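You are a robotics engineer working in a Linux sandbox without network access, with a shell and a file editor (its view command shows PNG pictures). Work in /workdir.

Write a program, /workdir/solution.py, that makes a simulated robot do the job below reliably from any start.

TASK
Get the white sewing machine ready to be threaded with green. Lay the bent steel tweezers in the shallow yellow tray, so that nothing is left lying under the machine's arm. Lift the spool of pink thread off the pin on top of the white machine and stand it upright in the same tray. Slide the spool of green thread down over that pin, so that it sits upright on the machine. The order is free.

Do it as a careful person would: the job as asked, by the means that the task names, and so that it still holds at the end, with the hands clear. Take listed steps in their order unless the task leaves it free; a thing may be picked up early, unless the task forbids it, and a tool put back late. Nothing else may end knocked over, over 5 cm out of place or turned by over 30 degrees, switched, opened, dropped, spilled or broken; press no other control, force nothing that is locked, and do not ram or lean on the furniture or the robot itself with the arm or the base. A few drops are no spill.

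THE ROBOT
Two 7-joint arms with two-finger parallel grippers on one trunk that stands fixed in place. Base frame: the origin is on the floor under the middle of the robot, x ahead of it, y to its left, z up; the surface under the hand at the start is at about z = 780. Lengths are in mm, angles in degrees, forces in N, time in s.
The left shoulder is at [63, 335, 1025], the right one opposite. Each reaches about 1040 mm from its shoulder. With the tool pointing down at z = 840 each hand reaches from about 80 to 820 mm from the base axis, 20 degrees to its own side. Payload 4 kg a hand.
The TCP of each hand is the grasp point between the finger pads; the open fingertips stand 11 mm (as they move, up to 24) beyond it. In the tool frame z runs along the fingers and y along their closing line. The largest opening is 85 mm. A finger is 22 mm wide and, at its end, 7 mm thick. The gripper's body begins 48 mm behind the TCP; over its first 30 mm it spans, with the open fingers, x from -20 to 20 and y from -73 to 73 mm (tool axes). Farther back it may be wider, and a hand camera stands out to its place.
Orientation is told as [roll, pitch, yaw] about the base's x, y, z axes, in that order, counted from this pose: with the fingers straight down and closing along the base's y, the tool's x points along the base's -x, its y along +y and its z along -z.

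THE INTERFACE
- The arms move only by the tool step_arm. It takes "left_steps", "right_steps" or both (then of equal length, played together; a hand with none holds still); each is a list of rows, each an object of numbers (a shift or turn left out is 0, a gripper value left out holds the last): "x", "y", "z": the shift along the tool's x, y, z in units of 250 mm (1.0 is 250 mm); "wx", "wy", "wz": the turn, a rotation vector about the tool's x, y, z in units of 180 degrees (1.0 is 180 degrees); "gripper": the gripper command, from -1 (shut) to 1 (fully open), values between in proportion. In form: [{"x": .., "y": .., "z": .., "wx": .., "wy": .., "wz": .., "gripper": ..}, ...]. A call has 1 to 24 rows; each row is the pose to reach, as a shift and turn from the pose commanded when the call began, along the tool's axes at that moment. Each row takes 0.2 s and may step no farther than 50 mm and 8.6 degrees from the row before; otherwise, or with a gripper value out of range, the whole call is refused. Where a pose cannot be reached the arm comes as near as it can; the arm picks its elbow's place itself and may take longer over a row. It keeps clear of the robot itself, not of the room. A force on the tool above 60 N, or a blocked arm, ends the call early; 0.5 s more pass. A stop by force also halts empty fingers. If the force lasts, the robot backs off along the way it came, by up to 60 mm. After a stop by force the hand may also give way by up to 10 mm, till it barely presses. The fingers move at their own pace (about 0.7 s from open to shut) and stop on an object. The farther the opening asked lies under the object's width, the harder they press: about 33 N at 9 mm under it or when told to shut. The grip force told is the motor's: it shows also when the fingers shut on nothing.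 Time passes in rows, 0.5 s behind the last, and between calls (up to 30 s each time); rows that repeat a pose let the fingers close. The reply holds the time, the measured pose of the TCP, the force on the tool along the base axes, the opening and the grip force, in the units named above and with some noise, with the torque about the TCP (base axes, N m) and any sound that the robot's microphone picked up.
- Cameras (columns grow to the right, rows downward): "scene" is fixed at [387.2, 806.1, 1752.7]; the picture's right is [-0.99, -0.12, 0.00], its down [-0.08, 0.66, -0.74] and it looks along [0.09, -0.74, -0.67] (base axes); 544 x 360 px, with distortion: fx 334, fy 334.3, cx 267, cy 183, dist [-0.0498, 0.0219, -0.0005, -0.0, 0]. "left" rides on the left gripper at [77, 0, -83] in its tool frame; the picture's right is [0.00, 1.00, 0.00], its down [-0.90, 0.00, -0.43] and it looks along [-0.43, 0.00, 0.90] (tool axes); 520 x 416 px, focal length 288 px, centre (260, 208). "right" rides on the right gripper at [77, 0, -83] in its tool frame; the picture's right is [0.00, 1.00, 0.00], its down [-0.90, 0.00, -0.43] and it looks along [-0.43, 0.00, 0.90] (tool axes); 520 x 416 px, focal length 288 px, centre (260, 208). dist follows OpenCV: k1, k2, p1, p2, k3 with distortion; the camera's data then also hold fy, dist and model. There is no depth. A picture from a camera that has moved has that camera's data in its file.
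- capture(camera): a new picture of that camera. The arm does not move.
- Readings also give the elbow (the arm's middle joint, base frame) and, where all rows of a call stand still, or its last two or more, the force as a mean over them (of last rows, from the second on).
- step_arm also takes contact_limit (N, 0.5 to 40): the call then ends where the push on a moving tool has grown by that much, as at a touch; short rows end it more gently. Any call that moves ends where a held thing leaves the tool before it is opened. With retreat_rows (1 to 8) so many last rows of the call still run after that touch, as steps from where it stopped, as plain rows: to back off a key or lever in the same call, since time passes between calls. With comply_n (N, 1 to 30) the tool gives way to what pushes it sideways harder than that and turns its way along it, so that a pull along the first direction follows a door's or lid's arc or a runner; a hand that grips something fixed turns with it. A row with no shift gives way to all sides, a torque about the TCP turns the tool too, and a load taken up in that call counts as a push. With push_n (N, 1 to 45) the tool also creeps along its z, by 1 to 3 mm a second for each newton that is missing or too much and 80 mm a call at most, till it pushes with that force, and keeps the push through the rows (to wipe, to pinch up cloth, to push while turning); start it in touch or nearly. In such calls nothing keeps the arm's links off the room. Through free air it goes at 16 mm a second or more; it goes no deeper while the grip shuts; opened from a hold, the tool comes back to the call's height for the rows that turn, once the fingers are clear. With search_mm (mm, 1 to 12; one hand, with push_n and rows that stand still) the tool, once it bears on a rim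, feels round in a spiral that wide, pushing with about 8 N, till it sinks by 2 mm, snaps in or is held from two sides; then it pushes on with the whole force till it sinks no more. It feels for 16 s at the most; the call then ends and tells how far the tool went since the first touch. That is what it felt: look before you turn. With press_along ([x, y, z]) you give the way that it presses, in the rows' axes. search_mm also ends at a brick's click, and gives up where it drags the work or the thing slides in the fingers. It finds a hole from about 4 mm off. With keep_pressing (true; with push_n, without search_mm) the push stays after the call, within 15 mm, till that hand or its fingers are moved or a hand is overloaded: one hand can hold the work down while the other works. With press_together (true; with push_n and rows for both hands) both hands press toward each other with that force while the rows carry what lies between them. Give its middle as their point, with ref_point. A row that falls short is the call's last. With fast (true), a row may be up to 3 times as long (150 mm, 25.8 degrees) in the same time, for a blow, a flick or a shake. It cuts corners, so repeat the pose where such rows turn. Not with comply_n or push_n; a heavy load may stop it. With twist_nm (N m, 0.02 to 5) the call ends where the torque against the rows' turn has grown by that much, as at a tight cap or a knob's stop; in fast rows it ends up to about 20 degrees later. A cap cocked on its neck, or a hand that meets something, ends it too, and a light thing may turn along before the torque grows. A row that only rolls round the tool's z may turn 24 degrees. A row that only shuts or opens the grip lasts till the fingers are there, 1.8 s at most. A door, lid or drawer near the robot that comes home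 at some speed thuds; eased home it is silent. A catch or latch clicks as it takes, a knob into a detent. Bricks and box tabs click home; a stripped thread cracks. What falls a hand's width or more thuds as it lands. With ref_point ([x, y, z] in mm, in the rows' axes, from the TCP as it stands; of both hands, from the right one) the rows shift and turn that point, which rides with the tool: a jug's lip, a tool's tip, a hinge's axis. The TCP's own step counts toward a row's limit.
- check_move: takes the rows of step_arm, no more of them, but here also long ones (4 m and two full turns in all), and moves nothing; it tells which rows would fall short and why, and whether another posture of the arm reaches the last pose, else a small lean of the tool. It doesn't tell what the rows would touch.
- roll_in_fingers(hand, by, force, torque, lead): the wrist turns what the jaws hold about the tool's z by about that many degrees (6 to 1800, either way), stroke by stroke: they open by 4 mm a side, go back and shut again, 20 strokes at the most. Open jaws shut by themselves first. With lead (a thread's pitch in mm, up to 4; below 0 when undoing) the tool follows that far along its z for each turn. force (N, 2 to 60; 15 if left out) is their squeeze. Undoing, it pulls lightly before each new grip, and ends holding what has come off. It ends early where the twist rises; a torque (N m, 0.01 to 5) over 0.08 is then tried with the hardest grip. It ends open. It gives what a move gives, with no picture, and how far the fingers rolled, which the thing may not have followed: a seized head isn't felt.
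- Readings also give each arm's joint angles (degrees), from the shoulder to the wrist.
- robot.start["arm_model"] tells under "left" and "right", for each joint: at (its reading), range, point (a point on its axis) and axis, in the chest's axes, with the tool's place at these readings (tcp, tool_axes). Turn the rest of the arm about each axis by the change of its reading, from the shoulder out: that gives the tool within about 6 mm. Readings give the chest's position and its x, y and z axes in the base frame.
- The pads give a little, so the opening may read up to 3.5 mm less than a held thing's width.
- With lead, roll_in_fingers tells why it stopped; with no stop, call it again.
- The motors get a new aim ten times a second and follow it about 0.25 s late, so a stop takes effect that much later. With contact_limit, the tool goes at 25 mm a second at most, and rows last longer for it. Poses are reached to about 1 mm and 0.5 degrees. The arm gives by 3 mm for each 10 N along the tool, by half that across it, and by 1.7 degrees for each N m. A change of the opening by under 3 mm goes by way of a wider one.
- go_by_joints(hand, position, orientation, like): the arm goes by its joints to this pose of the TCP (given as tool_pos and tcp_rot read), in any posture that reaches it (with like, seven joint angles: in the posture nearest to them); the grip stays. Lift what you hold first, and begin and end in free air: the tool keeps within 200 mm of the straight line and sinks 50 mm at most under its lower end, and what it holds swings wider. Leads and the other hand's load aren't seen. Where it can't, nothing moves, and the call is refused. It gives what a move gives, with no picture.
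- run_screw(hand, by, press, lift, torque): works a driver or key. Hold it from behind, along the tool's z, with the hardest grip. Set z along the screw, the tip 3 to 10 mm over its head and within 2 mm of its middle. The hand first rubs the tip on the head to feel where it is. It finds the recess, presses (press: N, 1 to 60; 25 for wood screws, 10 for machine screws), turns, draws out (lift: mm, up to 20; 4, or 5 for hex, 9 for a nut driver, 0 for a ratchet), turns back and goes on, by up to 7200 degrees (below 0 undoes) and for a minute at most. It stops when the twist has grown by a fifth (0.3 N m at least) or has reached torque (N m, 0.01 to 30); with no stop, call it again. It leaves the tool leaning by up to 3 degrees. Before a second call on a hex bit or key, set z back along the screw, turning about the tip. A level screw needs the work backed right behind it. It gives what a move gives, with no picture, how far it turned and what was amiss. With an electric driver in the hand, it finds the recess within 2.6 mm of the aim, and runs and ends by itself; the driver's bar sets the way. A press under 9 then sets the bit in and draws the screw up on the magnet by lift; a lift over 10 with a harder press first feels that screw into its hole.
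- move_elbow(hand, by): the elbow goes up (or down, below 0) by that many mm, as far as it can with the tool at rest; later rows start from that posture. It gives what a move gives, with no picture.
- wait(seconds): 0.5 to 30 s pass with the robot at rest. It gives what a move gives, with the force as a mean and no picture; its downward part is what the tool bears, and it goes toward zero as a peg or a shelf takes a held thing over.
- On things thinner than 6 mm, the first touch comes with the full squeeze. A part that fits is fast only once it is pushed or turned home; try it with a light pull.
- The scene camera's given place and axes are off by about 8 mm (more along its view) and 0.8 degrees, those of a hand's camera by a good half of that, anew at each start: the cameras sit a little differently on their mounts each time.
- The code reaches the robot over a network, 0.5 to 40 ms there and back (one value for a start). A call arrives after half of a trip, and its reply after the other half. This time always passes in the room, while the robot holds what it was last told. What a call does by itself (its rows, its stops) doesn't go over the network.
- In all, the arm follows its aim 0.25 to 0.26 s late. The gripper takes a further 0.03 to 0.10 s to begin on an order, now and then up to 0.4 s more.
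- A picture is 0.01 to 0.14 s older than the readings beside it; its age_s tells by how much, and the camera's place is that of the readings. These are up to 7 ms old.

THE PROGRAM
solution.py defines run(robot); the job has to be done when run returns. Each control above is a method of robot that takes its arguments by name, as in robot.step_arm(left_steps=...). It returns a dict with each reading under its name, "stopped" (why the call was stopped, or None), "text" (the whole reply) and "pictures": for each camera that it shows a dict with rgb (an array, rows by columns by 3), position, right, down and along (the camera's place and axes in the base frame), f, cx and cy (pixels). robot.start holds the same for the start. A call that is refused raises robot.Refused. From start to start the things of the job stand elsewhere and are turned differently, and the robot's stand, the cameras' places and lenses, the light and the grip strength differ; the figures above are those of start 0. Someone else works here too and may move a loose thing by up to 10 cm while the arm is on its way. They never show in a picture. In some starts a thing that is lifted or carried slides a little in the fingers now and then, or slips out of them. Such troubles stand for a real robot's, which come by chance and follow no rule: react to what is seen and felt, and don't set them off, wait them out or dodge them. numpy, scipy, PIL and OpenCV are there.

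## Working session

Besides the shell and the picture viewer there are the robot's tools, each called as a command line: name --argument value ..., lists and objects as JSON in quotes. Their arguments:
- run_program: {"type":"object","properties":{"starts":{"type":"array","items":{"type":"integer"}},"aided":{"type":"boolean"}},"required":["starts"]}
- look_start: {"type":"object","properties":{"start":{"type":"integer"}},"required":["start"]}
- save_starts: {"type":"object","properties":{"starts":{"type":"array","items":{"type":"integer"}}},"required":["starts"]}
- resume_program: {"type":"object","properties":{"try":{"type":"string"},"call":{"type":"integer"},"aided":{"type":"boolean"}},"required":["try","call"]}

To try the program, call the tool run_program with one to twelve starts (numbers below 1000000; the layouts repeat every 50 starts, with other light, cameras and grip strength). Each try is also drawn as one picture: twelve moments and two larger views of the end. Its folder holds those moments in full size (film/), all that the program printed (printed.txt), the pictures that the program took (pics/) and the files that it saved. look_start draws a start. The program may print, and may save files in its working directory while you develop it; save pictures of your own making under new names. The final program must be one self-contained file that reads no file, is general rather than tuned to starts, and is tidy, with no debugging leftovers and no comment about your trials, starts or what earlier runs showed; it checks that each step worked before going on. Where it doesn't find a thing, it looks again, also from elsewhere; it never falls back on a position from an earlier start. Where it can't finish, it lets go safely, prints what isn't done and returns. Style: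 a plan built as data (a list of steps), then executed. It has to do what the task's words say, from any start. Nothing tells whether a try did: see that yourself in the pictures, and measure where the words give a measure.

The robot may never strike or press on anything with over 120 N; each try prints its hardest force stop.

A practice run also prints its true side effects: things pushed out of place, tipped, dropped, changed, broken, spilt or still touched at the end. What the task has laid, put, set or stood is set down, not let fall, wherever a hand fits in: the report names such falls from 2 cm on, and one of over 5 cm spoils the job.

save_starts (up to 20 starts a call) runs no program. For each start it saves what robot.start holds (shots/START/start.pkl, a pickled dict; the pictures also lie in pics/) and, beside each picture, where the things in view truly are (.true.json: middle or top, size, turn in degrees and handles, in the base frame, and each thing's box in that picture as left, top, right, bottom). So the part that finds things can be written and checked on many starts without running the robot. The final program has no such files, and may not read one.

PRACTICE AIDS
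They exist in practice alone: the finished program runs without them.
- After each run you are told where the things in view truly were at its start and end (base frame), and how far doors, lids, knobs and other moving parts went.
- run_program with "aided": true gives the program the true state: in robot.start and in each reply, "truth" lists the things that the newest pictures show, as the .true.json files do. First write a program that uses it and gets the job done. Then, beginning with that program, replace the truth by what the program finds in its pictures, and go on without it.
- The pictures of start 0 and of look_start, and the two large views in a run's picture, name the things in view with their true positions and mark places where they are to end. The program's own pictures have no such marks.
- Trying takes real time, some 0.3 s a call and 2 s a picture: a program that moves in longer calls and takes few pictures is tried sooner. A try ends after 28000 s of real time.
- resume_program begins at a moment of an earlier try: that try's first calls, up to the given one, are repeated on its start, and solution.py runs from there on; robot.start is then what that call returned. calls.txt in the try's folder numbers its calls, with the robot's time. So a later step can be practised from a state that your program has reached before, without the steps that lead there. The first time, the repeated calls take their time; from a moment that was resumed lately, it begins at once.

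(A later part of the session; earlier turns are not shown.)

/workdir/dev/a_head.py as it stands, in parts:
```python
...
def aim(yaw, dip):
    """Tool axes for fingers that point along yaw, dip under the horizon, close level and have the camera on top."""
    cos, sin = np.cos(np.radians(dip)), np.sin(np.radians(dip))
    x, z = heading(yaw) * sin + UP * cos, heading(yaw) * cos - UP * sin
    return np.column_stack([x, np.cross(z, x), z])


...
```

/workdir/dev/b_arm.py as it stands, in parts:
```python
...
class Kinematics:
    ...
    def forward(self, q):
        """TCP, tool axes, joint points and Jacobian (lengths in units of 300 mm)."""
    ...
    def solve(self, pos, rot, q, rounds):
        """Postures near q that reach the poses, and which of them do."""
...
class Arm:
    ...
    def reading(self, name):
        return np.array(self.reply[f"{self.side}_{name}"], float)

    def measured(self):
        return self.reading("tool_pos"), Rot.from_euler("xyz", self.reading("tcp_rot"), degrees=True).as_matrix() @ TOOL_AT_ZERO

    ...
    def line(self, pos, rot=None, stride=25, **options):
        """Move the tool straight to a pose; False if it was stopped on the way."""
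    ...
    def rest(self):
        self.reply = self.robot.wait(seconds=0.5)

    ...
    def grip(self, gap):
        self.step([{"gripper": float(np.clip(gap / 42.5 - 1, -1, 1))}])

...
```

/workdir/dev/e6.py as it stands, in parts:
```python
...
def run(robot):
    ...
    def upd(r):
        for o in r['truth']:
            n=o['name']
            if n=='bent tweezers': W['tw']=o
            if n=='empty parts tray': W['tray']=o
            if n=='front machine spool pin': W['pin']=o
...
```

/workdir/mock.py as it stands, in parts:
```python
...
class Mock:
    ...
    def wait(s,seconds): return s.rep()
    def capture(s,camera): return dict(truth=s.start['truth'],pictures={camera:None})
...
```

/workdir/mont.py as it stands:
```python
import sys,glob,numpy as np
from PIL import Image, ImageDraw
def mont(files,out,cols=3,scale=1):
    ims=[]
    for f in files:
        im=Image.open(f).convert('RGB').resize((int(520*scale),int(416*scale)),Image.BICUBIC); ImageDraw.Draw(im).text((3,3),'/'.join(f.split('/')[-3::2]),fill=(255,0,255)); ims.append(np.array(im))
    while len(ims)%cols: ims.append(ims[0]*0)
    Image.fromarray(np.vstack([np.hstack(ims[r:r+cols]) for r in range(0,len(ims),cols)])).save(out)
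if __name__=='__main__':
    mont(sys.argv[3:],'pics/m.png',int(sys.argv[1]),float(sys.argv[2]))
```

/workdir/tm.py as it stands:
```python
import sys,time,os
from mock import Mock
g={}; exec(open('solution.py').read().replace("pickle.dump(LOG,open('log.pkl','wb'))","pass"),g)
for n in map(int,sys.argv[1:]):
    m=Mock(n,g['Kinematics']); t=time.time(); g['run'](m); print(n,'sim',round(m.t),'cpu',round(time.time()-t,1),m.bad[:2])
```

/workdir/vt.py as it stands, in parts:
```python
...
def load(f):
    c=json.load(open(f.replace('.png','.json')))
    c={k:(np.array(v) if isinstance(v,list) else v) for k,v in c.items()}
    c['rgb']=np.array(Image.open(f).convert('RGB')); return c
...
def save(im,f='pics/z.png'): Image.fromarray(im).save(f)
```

run_program --starts '[3]' --aided true

```text
start 3: the program crashed; ended at 54 s after 28 calls; force stops 0; side effects: tweezers is still touched; tweezers leg is still touched; picture: runs/011_start3/film.png
truly, at the start (base frame, mm): bent tweezers middle [718.0, -76.0, 865.0], turned 62.0 degrees; empty parts tray top [420.0, 180.0, 782.0], turned -90.0 degrees; thread spool middle [752.0, -205.0, 1093.0], turned 96.0 degrees; thread spool middle [457.0, -79.0, 801.0], turned 158.0 degrees; front machine spool pin top [752.0, -205.0, 1071.0], turned -90.0 degrees; front machine stitch dial middle [646.0, -208.0, 1010.0], turned to 0.0 degrees (shut 0.0, open 180.0); front machine bobbin winder middle [706.0, -178.0, 1076.0], slid to 0.0 (shut 0.0, open 10.0); front machine tension dial middle [708.0, -62.0, 1073.0], turned to 80.0 degrees (shut 0.0, open 200.0); front machine stitch length dial middle [646.0, -208.0, 944.0], turned to 40.0 degrees (shut 0.0, open 120.0)
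truly, at the end (base frame, mm): bent tweezers middle [389.0, 60.0, 933.0], turned 77.0 degrees; empty parts tray top [420.0, 180.0, 782.0], turned -90.0 degrees; thread spool middle [752.0, -205.0, 1093.0], turned 96.0 degrees; thread spool middle [457.0, -79.0, 801.0], turned 158.0 degrees; front machine spool pin top [752.0, -205.0, 1071.0], turned -90.0 degrees; tweezers leg middle [384.0, 48.0, 937.0], turned to 3.1 degrees (shut 0.0, open 3.0); empty parts tray middle [420.0, 180.0, 789.0], turned -90.0 degrees; calico swatch middle [574.0, 267.0, 780.0]; bobbin middle [697.0, 0.0, 853.0], turned -90.0 degrees; front machine tension dial middle [708.0, -62.0, 1073.0], turned to 80.0 degrees (shut 0.0, open 200.0); front machine presser foot middle [743.0, -1.0, 895.0], slid to -0.0 (shut 0.0, open 9.0); front machine stitch length dial middle [646.0, -208.0, 944.0], turned to 40.0 degrees (shut 0.0, open 120.0); sewing machine middle [707.0, -102.0, 949.0], turned -90.0 degrees; front machine reverse lever middle [645.0, -208.0, 890.0], slid to -0.0 (shut 0.0, open 13.0); front machine stitch dial middle [646.0, -208.0, 1010.0], turned to 0.0 degrees (shut 0.0, open 180.0); lint brush middle [680.0, 271.0, 784.0], turned -78.0 degrees
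truly, parts that move: front machine stitch dial turns from 0 (shut) to 180 (open) degrees: 0 at the start, 0 to 0 on the way, 0 at the end; front machine bobbin winder slides from 0 (shut) to 10 (open) mm: 0 at the start, 0 to 0 on the way, 0 at the end; front machine tension dial turns from 0 (shut) to 200 (open) degrees: 80 at the start, 80 to 80 on the way, 80 at the end; front machine stitch length dial turns from 0 (shut) to 120 (open) degrees: 40 at the start, 40 to 40 on the way, 40 at the end; front machine reverse lever slides from 0 (shut) to 13 (open) mm: -0 at the start, -0 to -0 on the way, -0 at the end; front machine handwheel turns from 0 (shut) to 360 (open) degrees: -0 at the start, -0 to -0 on the way, -0 at the end; tweezers leg turns from 0 (shut) to 3 (open) degrees: -0 at the start, -0 to 3.1 on the way, 3.1 at the end; sewing pedal turns from 0 (shut) to 10 (open) degrees: -0 at the start, -0 to -0 on the way, -0 at the end
Traceback (most recent call last):
  File "solution.py", line 379, in run
    tray=np.array(W['tray']['top']); lookat(tray,60,'pretray',300); d=np.array(W['tray']['top'])-tray; tray=tray+d; opts=[]
                                                                               ~~~~~~~~~^^^^^^^
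KeyError: 'top'
```

```bash
cd /workdir && python3 - <<'E'
s=open('dev/e6.py').read()
s=s.replace("if n=='empty parts tray': W['tray']=o","if n=='empty parts tray': W['tray']={'top':list((o.get('top') or o['centre'])[:2])+[782.]}")
open('dev/e6.py','w').write(s)
E
cat dev/a_head.py dev/b_arm.py dev/e6.py > solution.py; OMP_NUM_THREADS=1 python3 tm.py 29 3
```

```text
29 sim 131 cpu 14.8 []
3 sim 124 cpu 12.6 []
```

run_program --starts '[3]' --aided true

```text
start 3: the program ran to its end; ended at 158 s after 106 calls; force stops 0; side effects: spool pink tipped; spool green is still touched; picture: runs/012_start3/film.png
truly, at the start (base frame, mm): bent tweezers middle [718.0, -76.0, 865.0], turned 62.0 degrees; empty parts tray top [420.0, 180.0, 782.0], turned -90.0 degrees; thread spool middle [752.0, -205.0, 1093.0], turned 96.0 degrees; thread spool middle [457.0, -79.0, 801.0], turned 158.0 degrees; front machine spool pin top [752.0, -205.0, 1071.0], turned -90.0 degrees; front machine stitch dial middle [646.0, -208.0, 1010.0], turned to 0.0 degrees (shut 0.0, open 180.0); front machine bobbin winder middle [706.0, -178.0, 1076.0], slid to 0.0 (shut 0.0, open 10.0); front machine tension dial middle [708.0, -62.0, 1073.0], turned to 80.0 degrees (shut 0.0, open 200.0); front machine stitch length dial middle [646.0, -208.0, 944.0], turned to 40.0 degrees (shut 0.0, open 120.0)
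truly, at the end (base frame, mm): empty parts tray top [449.0, 198.0, 782.0], turned -113.0 degrees; thread spool middle [388.0, 265.0, 794.0], turned 164.0 degrees; thread spool middle [752.0, -205.0, 1139.0], turned 80.0 degrees; front machine spool pin top [752.0, -205.0, 1071.0], turned -90.0 degrees; front machine tension dial middle [708.0, -62.0, 1073.0], turned to 80.0 degrees (shut 0.0, open 200.0); front machine stitch dial middle [646.0, -208.0, 1010.0], turned to 0.0 degrees (shut 0.0, open 180.0); rear machine stitch dial middle [873.0, -199.0, 1008.0], turned to 0.0 degrees (shut 0.0, open 180.0); rear machine bobbin winder middle [910.0, -141.0, 1073.0], slid to 0.0 (shut 0.0, open 10.0); thread spool middle [958.0, -163.0, 1093.0], turned 65.0 degrees; front machine stitch length dial middle [646.0, -208.0, 944.0], turned to 40.0 degrees (shut 0.0, open 120.0); rear machine tension dial middle [900.0, -25.0, 1073.0], turned to 80.0 degrees (shut 0.0, open 200.0); sewing machine middle [707.0, -102.0, 949.0], turned -90.0 degrees; rear machine stitch length dial middle [871.0, -175.0, 930.0], turned to 40.0 degrees (shut 0.0, open 120.0); rear machine handwheel middle [967.0, -262.0, 998.0], turned to 0.0 degrees (shut 0.0, open 360.0); front machine reverse lever middle [645.0, -208.0, 890.0], slid to -0.0 (shut 0.0, open 13.0); rear machine take-up lever middle [884.0, 16.0, 1045.0], slid to 0.0 (shut 0.0, open 46.0)
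truly, parts that move: front machine stitch dial turns from 0 (shut) to 180 (open) degrees: 0 at the start, 0 to 0 on the way, 0 at the end; front machine bobbin winder slides from 0 (shut) to 10 (open) mm: 0 at the start, 0 to 0 on the way, 0 at the end; front machine tension dial turns from 0 (shut) to 200 (open) degrees: 80 at the start, 80 to 80 on the way, 80 at the end; front machine stitch length dial turns from 0 (shut) to 120 (open) degrees: 40 at the start, 40 to 40 on the way, 40 at the end; front machine reverse lever slides from 0 (shut) to 13 (open) mm: -0 at the start, -0 to -0 on the way, -0 at the end; front machine handwheel turns from 0 (shut) to 360 (open) degrees: -0 at the start, -0 to -0 on the way, -0 at the end; tweezers leg turns from 0 (shut) to 3 (open) degrees: -0 at the start, -0 to 3.1 on the way, -0 at the end; sewing pedal turns from 0 (shut) to 10 (open) degrees: -0 at the start, -0 to -0 on the way, -0 at the end
not seated
```

View /workdir/runs/012_start3/film.png

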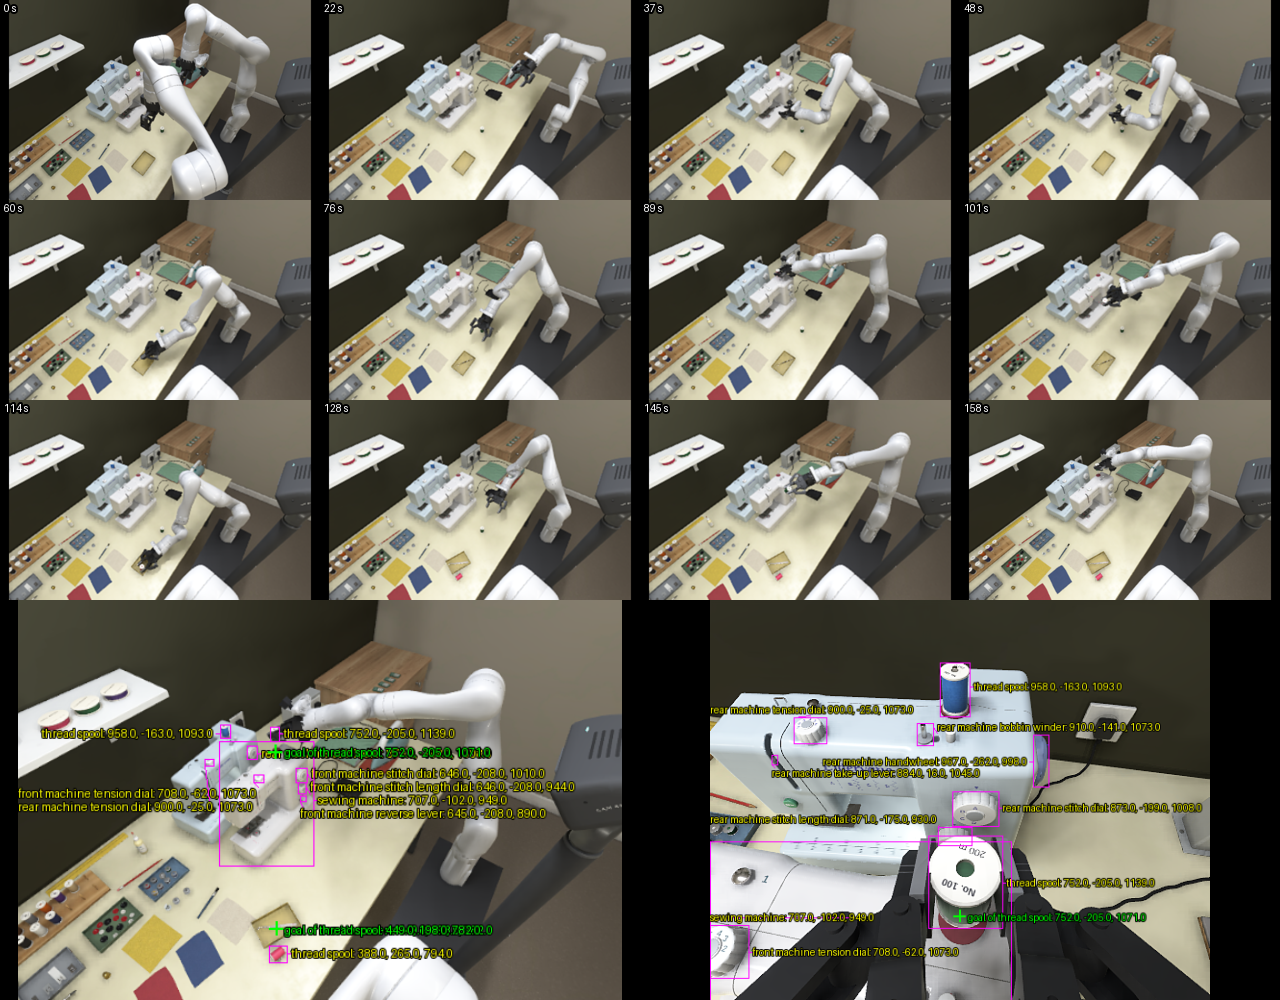

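```bash
cd /workdir && ls runs/012_start3 runs/012_start3/pics | head -70 && cat runs/012_start3/printed.txt && cat runs/012_start3/calls.txt | cut -c1-150 | head -120
```

```text
runs/012_start3:
calls.txt
film
film.png
log.pkl
pics
printed.txt
solution.py

runs/012_start3/pics:
000_left.json
000_left.png
000_right.json
000_right.png
000_scene.json
000_scene.png
005_right.json
005_right.png
010_right.json
010_right.png
015_right.json
015_right.png
021_right.json
021_right.png
031_right.json
031_right.png
035_right.json
035_right.png
040_right.json
040_right.png
044_right.json
044_right.png
053_right.json
053_right.png
058_right.json
058_right.png
063_right.json
063_right.png
066_right.json
066_right.png
071_right.json
071_right.png
077_right.json
077_right.png
083_right.json
083_right.png
092_right.json
092_right.png
097_right.json
097_right.png
100_right.json
100_right.png
105_right.json
105_right.png
109_right.json
109_right.png
121_right.json
121_right.png
124_right.json
124_right.png
127_right.json
127_right.png
not seated
1 4.2 s go_by_joints
2 14.9 s go_by_joints
3 15.9 s wait
4 16.0 s capture
5 19.4 s go_by_joints
6 22.5 s go_by_joints
7 23.5 s wait
8 23.5 s capture
9 26.8 s go_by_joints
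10 29.4 s go_by_joints
11 30.4 s wait
12 30.4 s capture
13 31.6 s step_arm
14 33.9 s go_by_joints
15 37.4 s go_by_joints
16 38.4 s wait
17 38.4 s capture
18 40.0 s step_arm
19 42.0 s step_arm
20 42.7 s step_arm
21 44.0 s step_arm
22 45.0 s step_arm
23 46.9 s step_arm
24 47.9 s wait
25 48.0 s capture
26 54.1 s go_by_joints
27 55.1 s wait
28 55.1 s capture
29 57.8 s go_by_joints
30 59.9 s go_by_joints
31 61.0 s wait
32 61.0 s capture
33 61.8 s step_arm
34 62.7 s step_arm
35 63.7 s wait
36 63.8 s capture
37 66.4 s step_arm
38 67.3 s step_arm
39 68.5 s step_arm
40 69.8 s step_arm
41 75.7 s go_by_joints
42 76.7 s wait
43 76.7 s capture
44 79.8 s go_by_joints
45 83.4 s go_by_joints
46 84.4 s wait
47 84.4 s capture
48 85.6 s step_arm
49 87.9 s step_arm
50 88.9 s wait
51 88.9 s capture
52 90.1 s step_arm
53 91.1 s wait
54 91.2 s capture
55 93.7 s step_arm
56 94.9 s step_arm
57 95.9 s wait
58 95.9 s capture
59 97.5 s step_arm
60 101.1 s go_by_joints
61 102.9 s go_by_joints
62 104.0 s wait
63 104.0 s capture
64 107.4 s go_by_joints
65 108.1 s step_arm
66 109.1 s step_arm
67 110.1 s wait
68 110.1 s capture
69 112.8 s step_arm
70 113.8 s step_arm
71 115.5 s step_arm
72 116.8 s step_arm
73 120.1 s go_by_joints
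74 121.1 s wait
75 121.2 s capture
76 125.2 s go_by_joints
77 128.3 s go_by_joints
78 129.3 s wait
79 129.3 s capture
80 132.4 s go_by_joints
81 133.4 s wait
82 133.5 s capture
83 134.6 s step_arm
84 136.6 s step_arm
85 137.6 s wait
86 137.6 s capture
87 138.8 s step_arm
88 140.1 s step_arm
89 141.2 s wait
90 141.2 s capture
91 145.1 s go_by_joints
92 148.8 s go_by_joints
93 151.9 s go_by_joints
94 152.9 s wait
95 152.9 s capture
96 154.1 s step_arm
97 155.1 s wait
98 155.2 s capture
99 156.7 s step_arm
100 157.7 s wait
101 157.7 s capture
```

```bash
cd /workdir && cat > lg.py <<'E'
import pickle,sys,numpy as np,cv2
from PIL import Image
def loadlog(run):
    L=pickle.load(open(f'runs/{run}/log.pkl','rb')); return L
def sheet(ents,out='pics/m.png',cols=4,scale=.75):
    ims=[]
    for e in ents:
        im=cv2.resize(np.array(e['pic']['rgb']),None,fx=scale,fy=scale,interpolation=cv2.INTER_AREA if scale<1 else cv2.INTER_CUBIC).copy()
        cv2.putText(im,e['tag'],(3,14),0,.5,(255,0,255),1); ims.append(im)
    while len(ims)%cols: ims.append(ims[0]*0)
    Image.fromarray(np.vstack([np.hstack(ims[r:r+cols]) for r in range(0,len(ims),cols)])).save(out)
if __name__=='__main__':
    L=loadlog(sys.argv[1]); tags=sys.argv[4:]
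    sheet([e for e in L if not tags or e['tag'] in tags],cols=int(sys.argv[2]),scale=float(sys.argv[3]))
E
python3 lg.py 012_start3 4 0.85 twout pretray abovetray overtray twdone pretray2 overtray2 pinkdone seegreen pregreen prepin down
python3 - <<'E'
from lg import *
np.set_printoptions(precision=1,suppress=True)
for e in loadlog('012_start3'):
    print(e['tag'],e['pose'][0],round(e['gap'],1),[(o['name'][:8],o.get('centre') or o.get('top'),o.get('yaw',o.get('turn'))) for o in e['truth'] if o['name'] in('bent tweezers','empty parts tray','thread spool') and (o.get('centre') or o.get('top'))[0]<850])
print(e['truth'][0])
E
```

```text
v0 [ 385.3 -149.7 1300. ] 85.4 [('bent twe', [718.0, -76.0, 865.0], 62.0), ('empty pa', [420.0, 180.0, 782.0], -90.0), ('thread s', [752.0, -205.0, 1093.0], 96.0), ('thread s', [457.0, -79.0, 801.0], 158.0)]
table [ 364.3 -301.5 1142.4] 85.4 [('bent twe', [718.0, -76.0, 865.0], 62.0), ('empty pa', [420.0, 180.0, 782.0], -90.0), ('thread s', [752.0, -205.0, 1093.0], 96.0), ('thread s', [457.0, -79.0, 801.0], 158.0)]
v1 [ 540.3 -145.3 1137. ] 85.4 [('bent twe', [718.0, -76.0, 865.0], 62.0), ('empty pa', [420.0, 180.0, 782.0], -90.0), ('thread s', [752.0, -205.0, 1093.0], 96.0), ('thread s', [457.0, -79.0, 801.0], 158.0)]
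pretw [609.4 -70.3 922.5] 56.2 [('bent twe', [718.0, -76.0, 865.0], 62.0), ('empty pa', [420.0, 180.0, 782.0], -90.0), ('thread s', [752.0, -205.0, 1093.0], 96.0), ('thread s', [457.0, -79.0, 801.0], 158.0)]
twout [539.2 -72.4 925.6] 1.5 [('bent twe', [545.0, -73.0, 908.0], 2.0), ('empty pa', [420.0, 180.0, 782.0], -90.0), ('thread s', [752.0, -205.0, 1093.0], 96.0), ('thread s', [457.0, -79.0, 801.0], 158.0)]
pretray [388.5  61.8 950.9] 1.5 [('bent twe', [389.0, 61.0, 933.0], 77.0), ('empty pa', [420.0, 180.0, 782.0], -90.0), ('thread s', [752.0, -205.0, 1093.0], 96.0), ('thread s', [457.0, -79.0, 801.0], 158.0), ('empty pa', [420.0, 180.0, 789.0], -90.0)]
abovetray [414.4 171.7 873.7] 1.5 [('bent twe', [417.0, 175.0, 856.0], 59.0), ('empty pa', [420.0, 180.0, 782.0], -90.0), ('thread s', [752.0, -205.0, 1093.0], 96.0), ('thread s', [457.0, -79.0, 801.0], 158.0), ('empty pa', [420.0, 180.0, 789.0], -90.0)]
overtray [413.7 170.6 834.7] 1.5 [('bent twe', [416.0, 174.0, 817.0], 59.0), ('empty pa', [420.0, 180.0, 782.0], -90.0), ('thread s', [752.0, -205.0, 1093.0], 96.0), ('thread s', [457.0, -79.0, 801.0], 158.0), ('empty pa', [420.0, 180.0, 789.0], -90.0)]
twdone [420.2  35.5 910.1] 84.4 [('bent twe', [420.0, 174.0, 787.0], 58.0), ('empty pa', [420.0, 180.0, 782.0], -90.0), ('thread s', [752.0, -205.0, 1093.0], 96.0), ('thread s', [457.0, -79.0, 801.0], 158.0), ('empty pa', [420.0, 180.0, 789.0], -90.0)]
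prepink [ 678.6 -218.7 1163.3] 84.4 [('empty pa', [420.0, 180.0, 782.0], -90.0), ('thread s', [752.0, -205.0, 1093.0], 96.0), ('thread s', [457.0, -79.0, 801.0], 158.0)]
atpink [ 747.3 -206.1 1102.5] 46.1 [('empty pa', [420.0, 180.0, 782.0], -90.0), ('thread s', [752.0, -205.0, 1093.0], 96.0), ('thread s', [457.0, -79.0, 801.0], 158.0)]
pinkheld [ 747.3 -206.1 1102.4] 27.4 [('empty pa', [420.0, 180.0, 782.0], -90.0), ('thread s', [752.0, -205.0, 1093.0], 96.0), ('thread s', [457.0, -79.0, 801.0], 158.0)]
pinbare [ 678.5 -218.8 1161.5] 27.4 [('empty pa', [420.0, 180.0, 782.0], -90.0), ('thread s', [683.0, -218.0, 1152.0], 96.0), ('thread s', [457.0, -79.0, 801.0], 158.0)]
pretray2 [388.4  61.9 951.4] 27.4 [('bent twe', [420.0, 174.0, 787.0], 58.0), ('empty pa', [420.0, 180.0, 782.0], -90.0), ('thread s', [389.0, 64.0, 941.0], 160.0), ('thread s', [457.0, -79.0, 801.0], 158.0), ('empty pa', [420.0, 180.0, 789.0], -90.0)]
overtray2 [405.8 207.8 838.2] 27.4 [('bent twe', [420.0, 174.0, 787.0], 58.0), ('empty pa', [420.0, 180.0, 782.0], -90.0), ('thread s', [407.0, 212.0, 829.0], 154.0), ('thread s', [457.0, -79.0, 801.0], 158.0), ('empty pa', [420.0, 180.0, 789.0], -90.0)]
pinkdone [390.3  68.4 931.5] 85.1 [('bent twe', [447.0, 202.0, 783.0], 42.0), ('empty pa', [449.0, 198.0, 782.0], -113.0), ('thread s', [388.0, 265.0, 794.0], 164.0), ('thread s', [457.0, -79.0, 801.0], 158.0), ('empty pa', [449.0, 198.0, 789.0], -113.0)]
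seegreen [ 456.9 -207.8  903.8] 85.1 [('bent twe', [447.0, 202.0, 783.0], 42.0), ('empty pa', [449.0, 198.0, 782.0], -113.0), ('thread s', [388.0, 265.0, 794.0], 164.0), ('thread s', [457.0, -79.0, 801.0], 158.0)]
pregreen [ 456.9 -114.1  881.9] 85.1 [('bent twe', [447.0, 202.0, 783.0], 42.0), ('empty pa', [449.0, 198.0, 782.0], -113.0), ('thread s', [388.0, 265.0, 794.0], 164.0), ('thread s', [457.0, -79.0, 801.0], 158.0), ('empty pa', [449.0, 198.0, 789.0], -113.0)]
atgreen [455.3 -83.9 812.3] 50.4 [('bent twe', [447.0, 202.0, 783.0], 42.0), ('empty pa', [449.0, 198.0, 782.0], -113.0), ('thread s', [388.0, 265.0, 794.0], 164.0), ('thread s', [457.0, -79.0, 801.0], 158.0), ('empty pa', [449.0, 198.0, 789.0], -113.0)]
greenheld [455.5 -84.1 901.3] 27.4 [('bent twe', [447.0, 202.0, 783.0], 42.0), ('empty pa', [449.0, 198.0, 782.0], -113.0), ('thread s', [388.0, 265.0, 794.0], 164.0), ('thread s', [455.0, -79.0, 891.0], 159.0), ('empty pa', [449.0, 198.0, 789.0], -113.0)]
prepin [ 678.2 -218.9 1161.1] 27.4 [('empty pa', [449.0, 198.0, 782.0], -113.0), ('thread s', [388.0, 265.0, 794.0], 164.0), ('thread s', [683.0, -218.0, 1150.0], 80.0)]
overpin [ 746.4 -206.  1157.3] 27.4 [('empty pa', [449.0, 198.0, 782.0], -113.0), ('thread s', [388.0, 265.0, 794.0], 164.0), ('thread s', [751.0, -205.0, 1147.0], 80.0)]
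down [ 746.6 -206.2 1150.2] 27.4 [('empty pa', [449.0, 198.0, 782.0], -113.0), ('thread s', [388.0, 265.0, 794.0], 164.0), ('thread s', [752.0, -205.0, 1139.0], 80.0)]
{'name': 'empty parts tray', 'top': [449.0, 198.0, 782.0], 'size': [122.0, 82.0], 'yaw': -113.0}
```

View /workdir/pics/m.png

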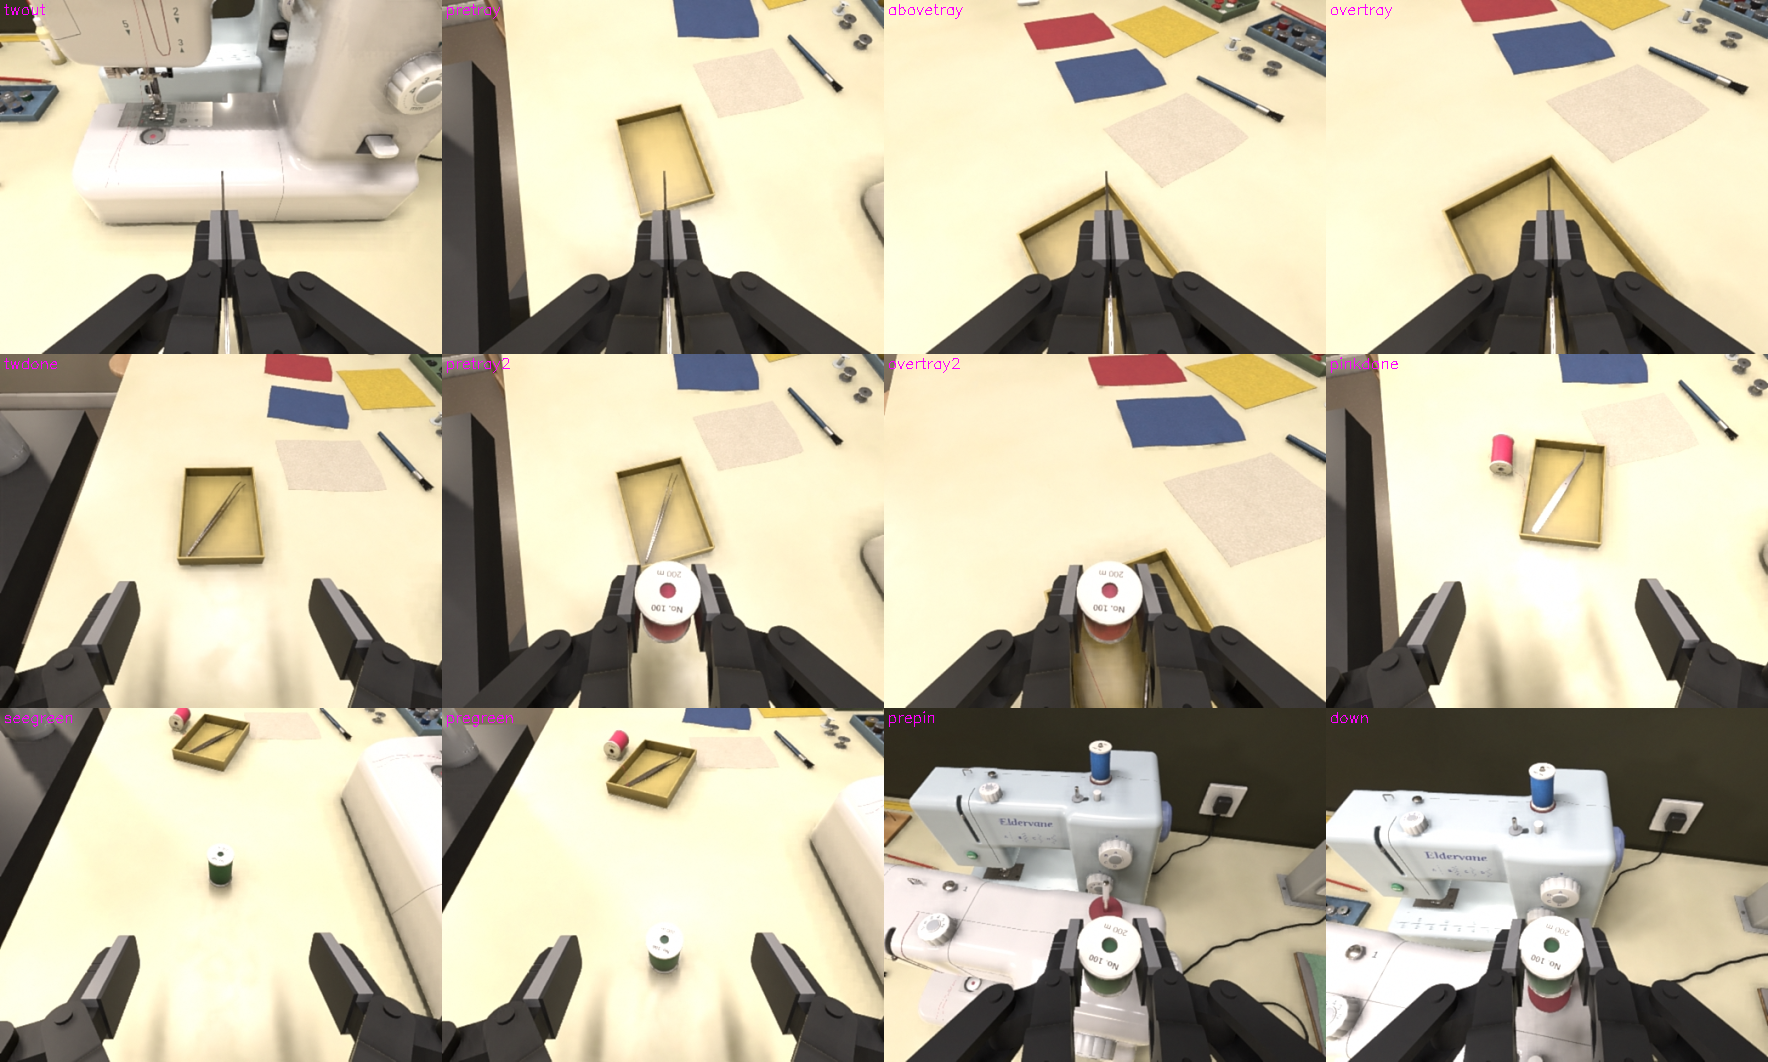

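```bash
cd /workdir && cat > dev/r1.py <<'E'
import pickle
def run(robot):
    np.set_printoptions(precision=1,suppress=True,linewidth=170)
    LOG=[]
    print(list(robot.start))
    r0=robot.wait(seconds=.5)
    st=dict(pickle.load(open('/workdir/shots/3/start.pkl','rb'))) if 0 else None
    class A(Arm):
        def __init__(s,robot):
            s.robot,s.side=robot,'right'; s.reply=r0; s.pos,s.rot=s.measured()
    R=A(robot)
    def look(tag):
        r=robot.capture(camera='right')
        LOG.append(dict(tag=tag,pic=r['pictures']['right'],truth=r['truth'],pose=R.measured(),gap=R.gap))
        print(tag,R.measured()[0],R.gap,R.reading('ft_force'),R.reply['stopped'],[(o['name'][:8],o.get('centre') or o.get('top'),o.get('yaw')) for o in r['truth'] if o['name'] in('bent tweezers','empty parts tray','thread spool') and (o.get('centre') or o.get('top'))[1]>100])
        pickle.dump(LOG,open('log.pkl','wb'))
    R.line(R.pos-[0,0,29],stride=3,contact_limit=2); look('down')
    R.grip(36); look('open')
    R.line(R.pos+[0,0,12],stride=12); look('up12')
    R.line(R.pos+[0,0,24],stride=12); look('up36')
    R.line(R.pos+[0,0,34],stride=12); look('up70')
    R.grip(85); look('wide')
E
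cat dev/a_head.py dev/b_arm.py dev/r1.py > solution.py
```

```text
(no output)
```

resume_program --try "012_start3" --call 68 --aided true

```text
start 3: the program ran to its end; ended at 119 s after 13 calls; force stops 0; side effects: none; picture: runs/013_start3/film.png
truly, at the start (base frame, mm): bent tweezers middle [718.0, -76.0, 865.0], turned 62.0 degrees; empty parts tray top [420.0, 180.0, 782.0], turned -90.0 degrees; thread spool middle [752.0, -205.0, 1093.0], turned 96.0 degrees; thread spool middle [457.0, -79.0, 801.0], turned 158.0 degrees; front machine spool pin top [752.0, -205.0, 1071.0], turned -90.0 degrees; front machine stitch dial middle [646.0, -208.0, 1010.0], turned to 0.0 degrees (shut 0.0, open 180.0); front machine bobbin winder middle [706.0, -178.0, 1076.0], slid to 0.0 (shut 0.0, open 10.0); front machine tension dial middle [708.0, -62.0, 1073.0], turned to 80.0 degrees (shut 0.0, open 200.0); front machine stitch length dial middle [646.0, -208.0, 944.0], turned to 40.0 degrees (shut 0.0, open 120.0)
truly, at the end (base frame, mm): bent tweezers middle [420.0, 177.0, 787.0], turned 58.0 degrees; empty parts tray top [421.0, 182.0, 782.0], turned -90.0 degrees; thread spool middle [406.0, 212.0, 804.0], turned 155.0 degrees; thread spool middle [457.0, -79.0, 801.0], turned 158.0 degrees; front machine spool pin top [752.0, -205.0, 1071.0], turned -90.0 degrees; thread from the spool middle [377.0, 210.0, 789.0]; empty parts tray middle [421.0, 182.0, 789.0], turned -90.0 degrees; tweezers leg middle [410.0, 167.0, 787.0], turned to -0.0 degrees (shut 0.0, open 3.0); calico swatch middle [574.0, 267.0, 780.0]; denim swatch middle [573.0, 406.0, 781.0]; lint brush middle [680.0, 271.0, 784.0], turned -78.0 degrees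; bobbin middle [697.0, 0.0, 853.0], turned -90.0 degrees; empty bobbin middle [770.0, 285.0, 786.0], turned -90.0 degrees; front machine presser foot middle [743.0, -1.0, 895.0], slid to -0.0 (shut 0.0, open 9.0); cotton swatch middle [583.0, 546.0, 780.0]; empty bobbin middle [770.0, 330.0, 786.0], turned -90.0 degrees
truly, parts that move: front machine stitch dial turns from 0 (shut) to 180 (open) degrees: 0 at the start, 0 to 0 on the way, 0 at the end; front machine bobbin winder slides from 0 (shut) to 10 (open) mm: 0 at the start, 0 to 0 on the way, 0 at the end; front machine tension dial turns from 0 (shut) to 200 (open) degrees: 80 at the start, 80 to 80 on the way, 80 at the end; front machine stitch length dial turns from 0 (shut) to 120 (open) degrees: 40 at the start, 40 to 40 on the way, 40 at the end; front machine reverse lever slides from 0 (shut) to 13 (open) mm: -0 at the start, -0 to -0 on the way, -0 at the end; front machine handwheel turns from 0 (shut) to 360 (open) degrees: -0 at the start, -0 to -0 on the way, -0 at the end; tweezers leg turns from 0 (shut) to 3 (open) degrees: -0 at the start, -0 to 3.1 on the way, -0 at the end; sewing pedal turns from 0 (shut) to 10 (open) degrees: -0 at the start, -0 to -0 on the way, -0 at the end
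['stopped', 'text', 'clock', 'left_tool_pos', 'left_tcp_rot', 'left_ft_force', 'left_wrist_torque', 'left_finger_gap', 'left_gripper_force', 'left_joint angles', 'left_elbow', 'right_tool_pos', 'right_tcp_rot', 'right_ft_force', 'right_wrist_torque', 'right_finger_gap', 'right_gripper_force', 'right_joint angles', 'right_elbow', 'chest position', 'chest axes', 'taken', 'truth', 'pictures', 'arm_model']
down [404.4 207.7 812.8] 27.9 [-0.5 -0.8  0.5] stopped in row 10 (right hand): the force on the tool changed by as much as was asked; the commanded pose now lies on the row's line, as far along as the tool got [('bent twe', [420.0, 177.0, 787.0], 58.0), ('empty pa', [421.0, 182.0, 782.0], -90.0), ('thread s', [406.0, 212.0, 804.0], 155.0), ('empty pa', [421.0, 182.0, 789.0], -90.0)]
open [404.4 207.6 812.7] 36.3 [ 0.1  0.1 -0.3] None [('bent twe', [420.0, 177.0, 787.0], 58.0), ('empty pa', [421.0, 182.0, 782.0], -90.0), ('thread s', [406.0, 212.0, 804.0], 155.0), ('empty pa', [421.0, 182.0, 789.0], -90.0)]
up12 [405.2 208.5 826.1] 36.3 [ 0.5  0.7 -0.1] None [('bent twe', [420.0, 177.0, 787.0], 58.0), ('empty pa', [421.0, 182.0, 782.0], -90.0), ('thread s', [406.0, 212.0, 804.0], 155.0), ('empty pa', [421.0, 182.0, 789.0], -90.0)]
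up36 [404.5 207.8 849.2] 36.3 [-0.4  0.1 -0.3] None [('bent twe', [420.0, 177.0, 787.0], 58.0), ('empty pa', [421.0, 182.0, 782.0], -90.0), ('thread s', [406.0, 212.0, 804.0], 155.0), ('empty pa', [421.0, 182.0, 789.0], -90.0)]
up70 [404.8 207.  883.6] 36.3 [-0.1  0.5 -0.2] None [('bent twe', [420.0, 177.0, 787.0], 58.0), ('empty pa', [421.0, 182.0, 782.0], -90.0), ('thread s', [406.0, 212.0, 804.0], 155.0), ('empty pa', [421.0, 182.0, 789.0], -90.0)]
wide [404.8 207.1 883.3] 85.2 [-0.2  0.1  0.1] None [('bent twe', [420.0, 177.0, 787.0], 58.0), ('empty pa', [421.0, 182.0, 782.0], -90.0), ('thread s', [406.0, 212.0, 804.0], 155.0), ('empty pa', [421.0, 182.0, 789.0], -90.0)]
```

```bash
cd /workdir && python3 - <<'E'
s=open('dev/r1.py').read()
i=s.index("    R.line(R.pos-[0,0,29]")
open('dev/r2.py','w').write(s[:i].replace("    print(list(robot.start))\n","")+"    look('now')\n    r=robot.capture(camera='scene')\n")
E
cat dev/a_head.py dev/b_arm.py dev/r2.py > solution.py
```

```text
(no output)
```

resume_program --try "012_start3" --call 72 --aided true

```text
start 3: the program ran to its end; ended at 117 s after 3 calls; force stops 0; side effects: none; picture: runs/014_start3/film.png
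truly, at the start (base frame, mm): bent tweezers middle [718.0, -76.0, 865.0], turned 62.0 degrees; empty parts tray top [420.0, 180.0, 782.0], turned -90.0 degrees; thread spool middle [752.0, -205.0, 1093.0], turned 96.0 degrees; thread spool middle [457.0, -79.0, 801.0], turned 158.0 degrees; front machine spool pin top [752.0, -205.0, 1071.0], turned -90.0 degrees; front machine stitch dial middle [646.0, -208.0, 1010.0], turned to 0.0 degrees (shut 0.0, open 180.0); front machine bobbin winder middle [706.0, -178.0, 1076.0], slid to 0.0 (shut 0.0, open 10.0); front machine tension dial middle [708.0, -62.0, 1073.0], turned to 80.0 degrees (shut 0.0, open 200.0); front machine stitch length dial middle [646.0, -208.0, 944.0], turned to 40.0 degrees (shut 0.0, open 120.0)
truly, at the end (base frame, mm): bent tweezers middle [421.0, 177.0, 787.0], turned 58.0 degrees; empty parts tray top [421.0, 182.0, 782.0], turned -90.0 degrees; thread spool middle [406.0, 212.0, 804.0], turned 155.0 degrees; thread spool middle [457.0, -79.0, 801.0], turned 158.0 degrees; front machine spool pin top [752.0, -205.0, 1071.0], turned -90.0 degrees; thread from the spool middle [377.0, 210.0, 789.0]; empty parts tray middle [421.0, 182.0, 789.0], turned -90.0 degrees; tweezers leg middle [410.0, 167.0, 787.0], turned to -0.0 degrees (shut 0.0, open 3.0); calico swatch middle [574.0, 267.0, 780.0]; denim swatch middle [573.0, 406.0, 781.0]; lint brush middle [680.0, 271.0, 784.0], turned -78.0 degrees; empty bobbin middle [770.0, 285.0, 786.0], turned -90.0 degrees; cotton swatch middle [583.0, 546.0, 780.0]; empty bobbin middle [770.0, 330.0, 786.0], turned -90.0 degrees; front machine presser foot middle [743.0, -1.0, 895.0], slid to -0.0 (shut 0.0, open 9.0); broken plastic bobbin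 middle [775.0, 360.0, 786.0], turned -60.0 degrees
truly, parts that move: front machine stitch dial turns from 0 (shut) to 180 (open) degrees: 0 at the start, 0 to 0 on the way, 0 at the end; front machine bobbin winder slides from 0 (shut) to 10 (open) mm: 0 at the start, 0 to 0 on the way, 0 at the end; front machine tension dial turns from 0 (shut) to 200 (open) degrees: 80 at the start, 80 to 80 on the way, 80 at the end; front machine stitch length dial turns from 0 (shut) to 120 (open) degrees: 40 at the start, 40 to 40 on the way, 40 at the end; tweezers leg turns from 0 (shut) to 3 (open) degrees: -0 at the start, -0 to -0 on the way, -0 at the end; front machine presser foot slides from 0 (shut) to 9 (open) mm: -0 at the start, -0 to -0 on the way, -0 at the end
now [404.9 208.6 882.6] 85.4 [ 0.9 -0.4  0.2] None [('bent twe', [421.0, 177.0, 787.0], 58.0), ('empty pa', [421.0, 182.0, 782.0], -90.0), ('thread s', [406.0, 212.0, 804.0], 155.0), ('empty pa', [421.0, 182.0, 789.0], -90.0)]
```

```bash
cd /workdir && python3 - <<'E'
import pickle,numpy as np
from lg import *
g={}; exec(open('dev/a_head.py').read()+open('dev/b_arm.py').read(),g)
np.set_printoptions(precision=1,suppress=True,linewidth=170)
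s=pickle.load(open('shots/3/start.pkl','rb')); K=g['Kinematics'](s,'right')
L={e['tag']:e for e in loadlog('012_start3')}
for t in L: print(t,L[t]['q'])
q0=L['overtray2']['q']; p,R,_,_=K.forward(q0)
q0,_=K.solve(p+[0,0,45],R,q0[None],20); q1=L['pinkdone']['q']
for q in np.linspace(q0[0],q1,11):
    p,R,_,_=K.forward(q); P=p[0]+g['hand_points'](85)@R[0].T
    print(p[0],R[0][:,2],R[0][:,1],P[P[:,2].argmin()])
E
python3 mont.py 2 1.5 runs/012_start3/film/*114* runs/012_start3/film/*128* 2>/dev/null; ls runs/012_start3/film
```

```text
v0 [ -3.7 -31.5 -38.  108.8  28.2  42.5 -51.7]
table [ -91.3   59.6 -124.3  108.1   18.9   67.4   37.9]
v1 [-61.8 -13.6 -79.5 125.2  -7.3  -7.1  -8.2]
pretw [ 21.   45.1 -32.6 120.  -53.9 -69.2  31.7]
twout [ 27.5  42.8 -34.2 128.9 -59.6 -76.4  24.8]
pretray [ -9.3  32.5 -58.7 123.3  -6.5   0.2  46.2]
abovetray [ 47.8  42.5  -6.1 125.8   3.6 -47.7   4.1]
overtray [ 48.   49.   -5.7 125.7   3.6 -54.    4.8]
twdone [  9.8  36.8  -8.6 120.   91.3 -49.2 -28.3]
prepink [  3.7   9.9  -6.8 103.    2.    7.1  -0.7]
atpink [ 7.7 22.2 -2.8 98.   3.  -0.3 -1.7]
pinkheld [ 7.7 22.2 -2.8 98.   3.  -0.3 -1.7]
pinbare [  4.   10.   -6.5 103.3   1.6   6.7  -0.3]
pretray2 [ -9.1  32.1 -58.5 123.    5.8   0.8  33.7]
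overtray2 [ 34.8  51.3 -18.9 118.5  16.8 -43.9  12.3]
pinkdone [ -4.   33.4 -52.5 123.8  29.8  -3.7  10.2]
seegreen [-17.4  40.    2.9 111.6 121.2 -71.6 -27.3]
pregreen [ -8.5  43.4  -1.2 115.9 108.6 -64.  -23. ]
atgreen [ -6.2  53.6  -4.  115.9 100.6 -58.2 -12.7]
greenheld [ -6.   40.5  -3.7 116.4 106.6 -61.7 -26.5]
prepin [ 13.4   9.6   4.5 103.3 -15.5   7.6  15.7]
overpin [ 13.1  18.7   4.7  92.1 -15.6   9.7  15. ]
down [ 12.3  19.1   3.6  92.8 -15.8   8.5  15.5]
[406.1 207.8 883.4] [ 0.3  0.8 -0.5] [ 0.9 -0.3 -0. ] [388.2 109.7 867.5]
[405.5 196.1 887.8] [ 0.3  0.8 -0.5] [ 0.9 -0.3 -0. ] [453.1 182.9 871.7]
[404.5 184.1 892.7] [ 0.3  0.8 -0.5] [ 0.9 -0.3 -0. ] [451.9 170.9 875.9]
[403.2 171.6 898. ] [ 0.2  0.8 -0.6] [ 0.9 -0.3 -0. ] [450.4 158.6 880.7]
[401.7 158.7 903.5] [ 0.2  0.8 -0.6] [ 0.9 -0.3 -0. ] [448.7 145.8 885.9]
[399.9 145.2 909.1] [ 0.2  0.8 -0.6] [ 1.  -0.3 -0. ] [447.  132.4 891.3]
[398.  131.1 914.5] [ 0.2  0.8 -0.6] [ 1.  -0.3 -0. ] [445.1 118.5 896.8]
[396.  116.4 919.5] [ 0.2  0.7 -0.6] [ 1.  -0.3 -0. ] [443.2 103.9 902.1]
[393.9 101.1 924.2] [ 0.2  0.7 -0.7] [ 1.  -0.3 -0. ] [441.3  88.6 907.2]
[391.9  85.2 928.4] [ 0.2  0.7 -0.7] [ 1.  -0.3 -0. ] [439.5  72.7 912. ]
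[389.9  68.6 931.9] [ 0.2  0.7 -0.7] [ 1.  -0.3 -0. ] [437.8  56.  916.4]
00_0s.png
01_22s.png
02_37s.png
03_48s.png
04_60s.png
05_76s.png
06_89s.png
07_101s.png
08_114s.png
09_128s.png
10_145s.png
11_158s.png
```

```bash
cd /workdir && python3 - <<'E'
s=open('dev/r1.py').read()
i=s.index("    R.line(R.pos-[0,0,29]")
s=s[:i].replace("    print(list(robot.start))\n","").replace("'thread spool')","'thread spool','thread from the spool')")
open('dev/r2.py','w').write(s+"""    look('now')
    p0=R.pos.copy(); p1=np.array([390,68.,931]); r0=R.rot.copy(); r1=aim(70,58-25.6)
    for t in (.2,.4,.6,.8,1):
        R.line(p0+(p1-p0)*t); look(str(t))
    R.rest(); R.reply=robot.wait(seconds=4); look('later')
""")
E
cat dev/a_head.py dev/b_arm.py dev/r2.py > solution.py
```

```text
(no output)
```

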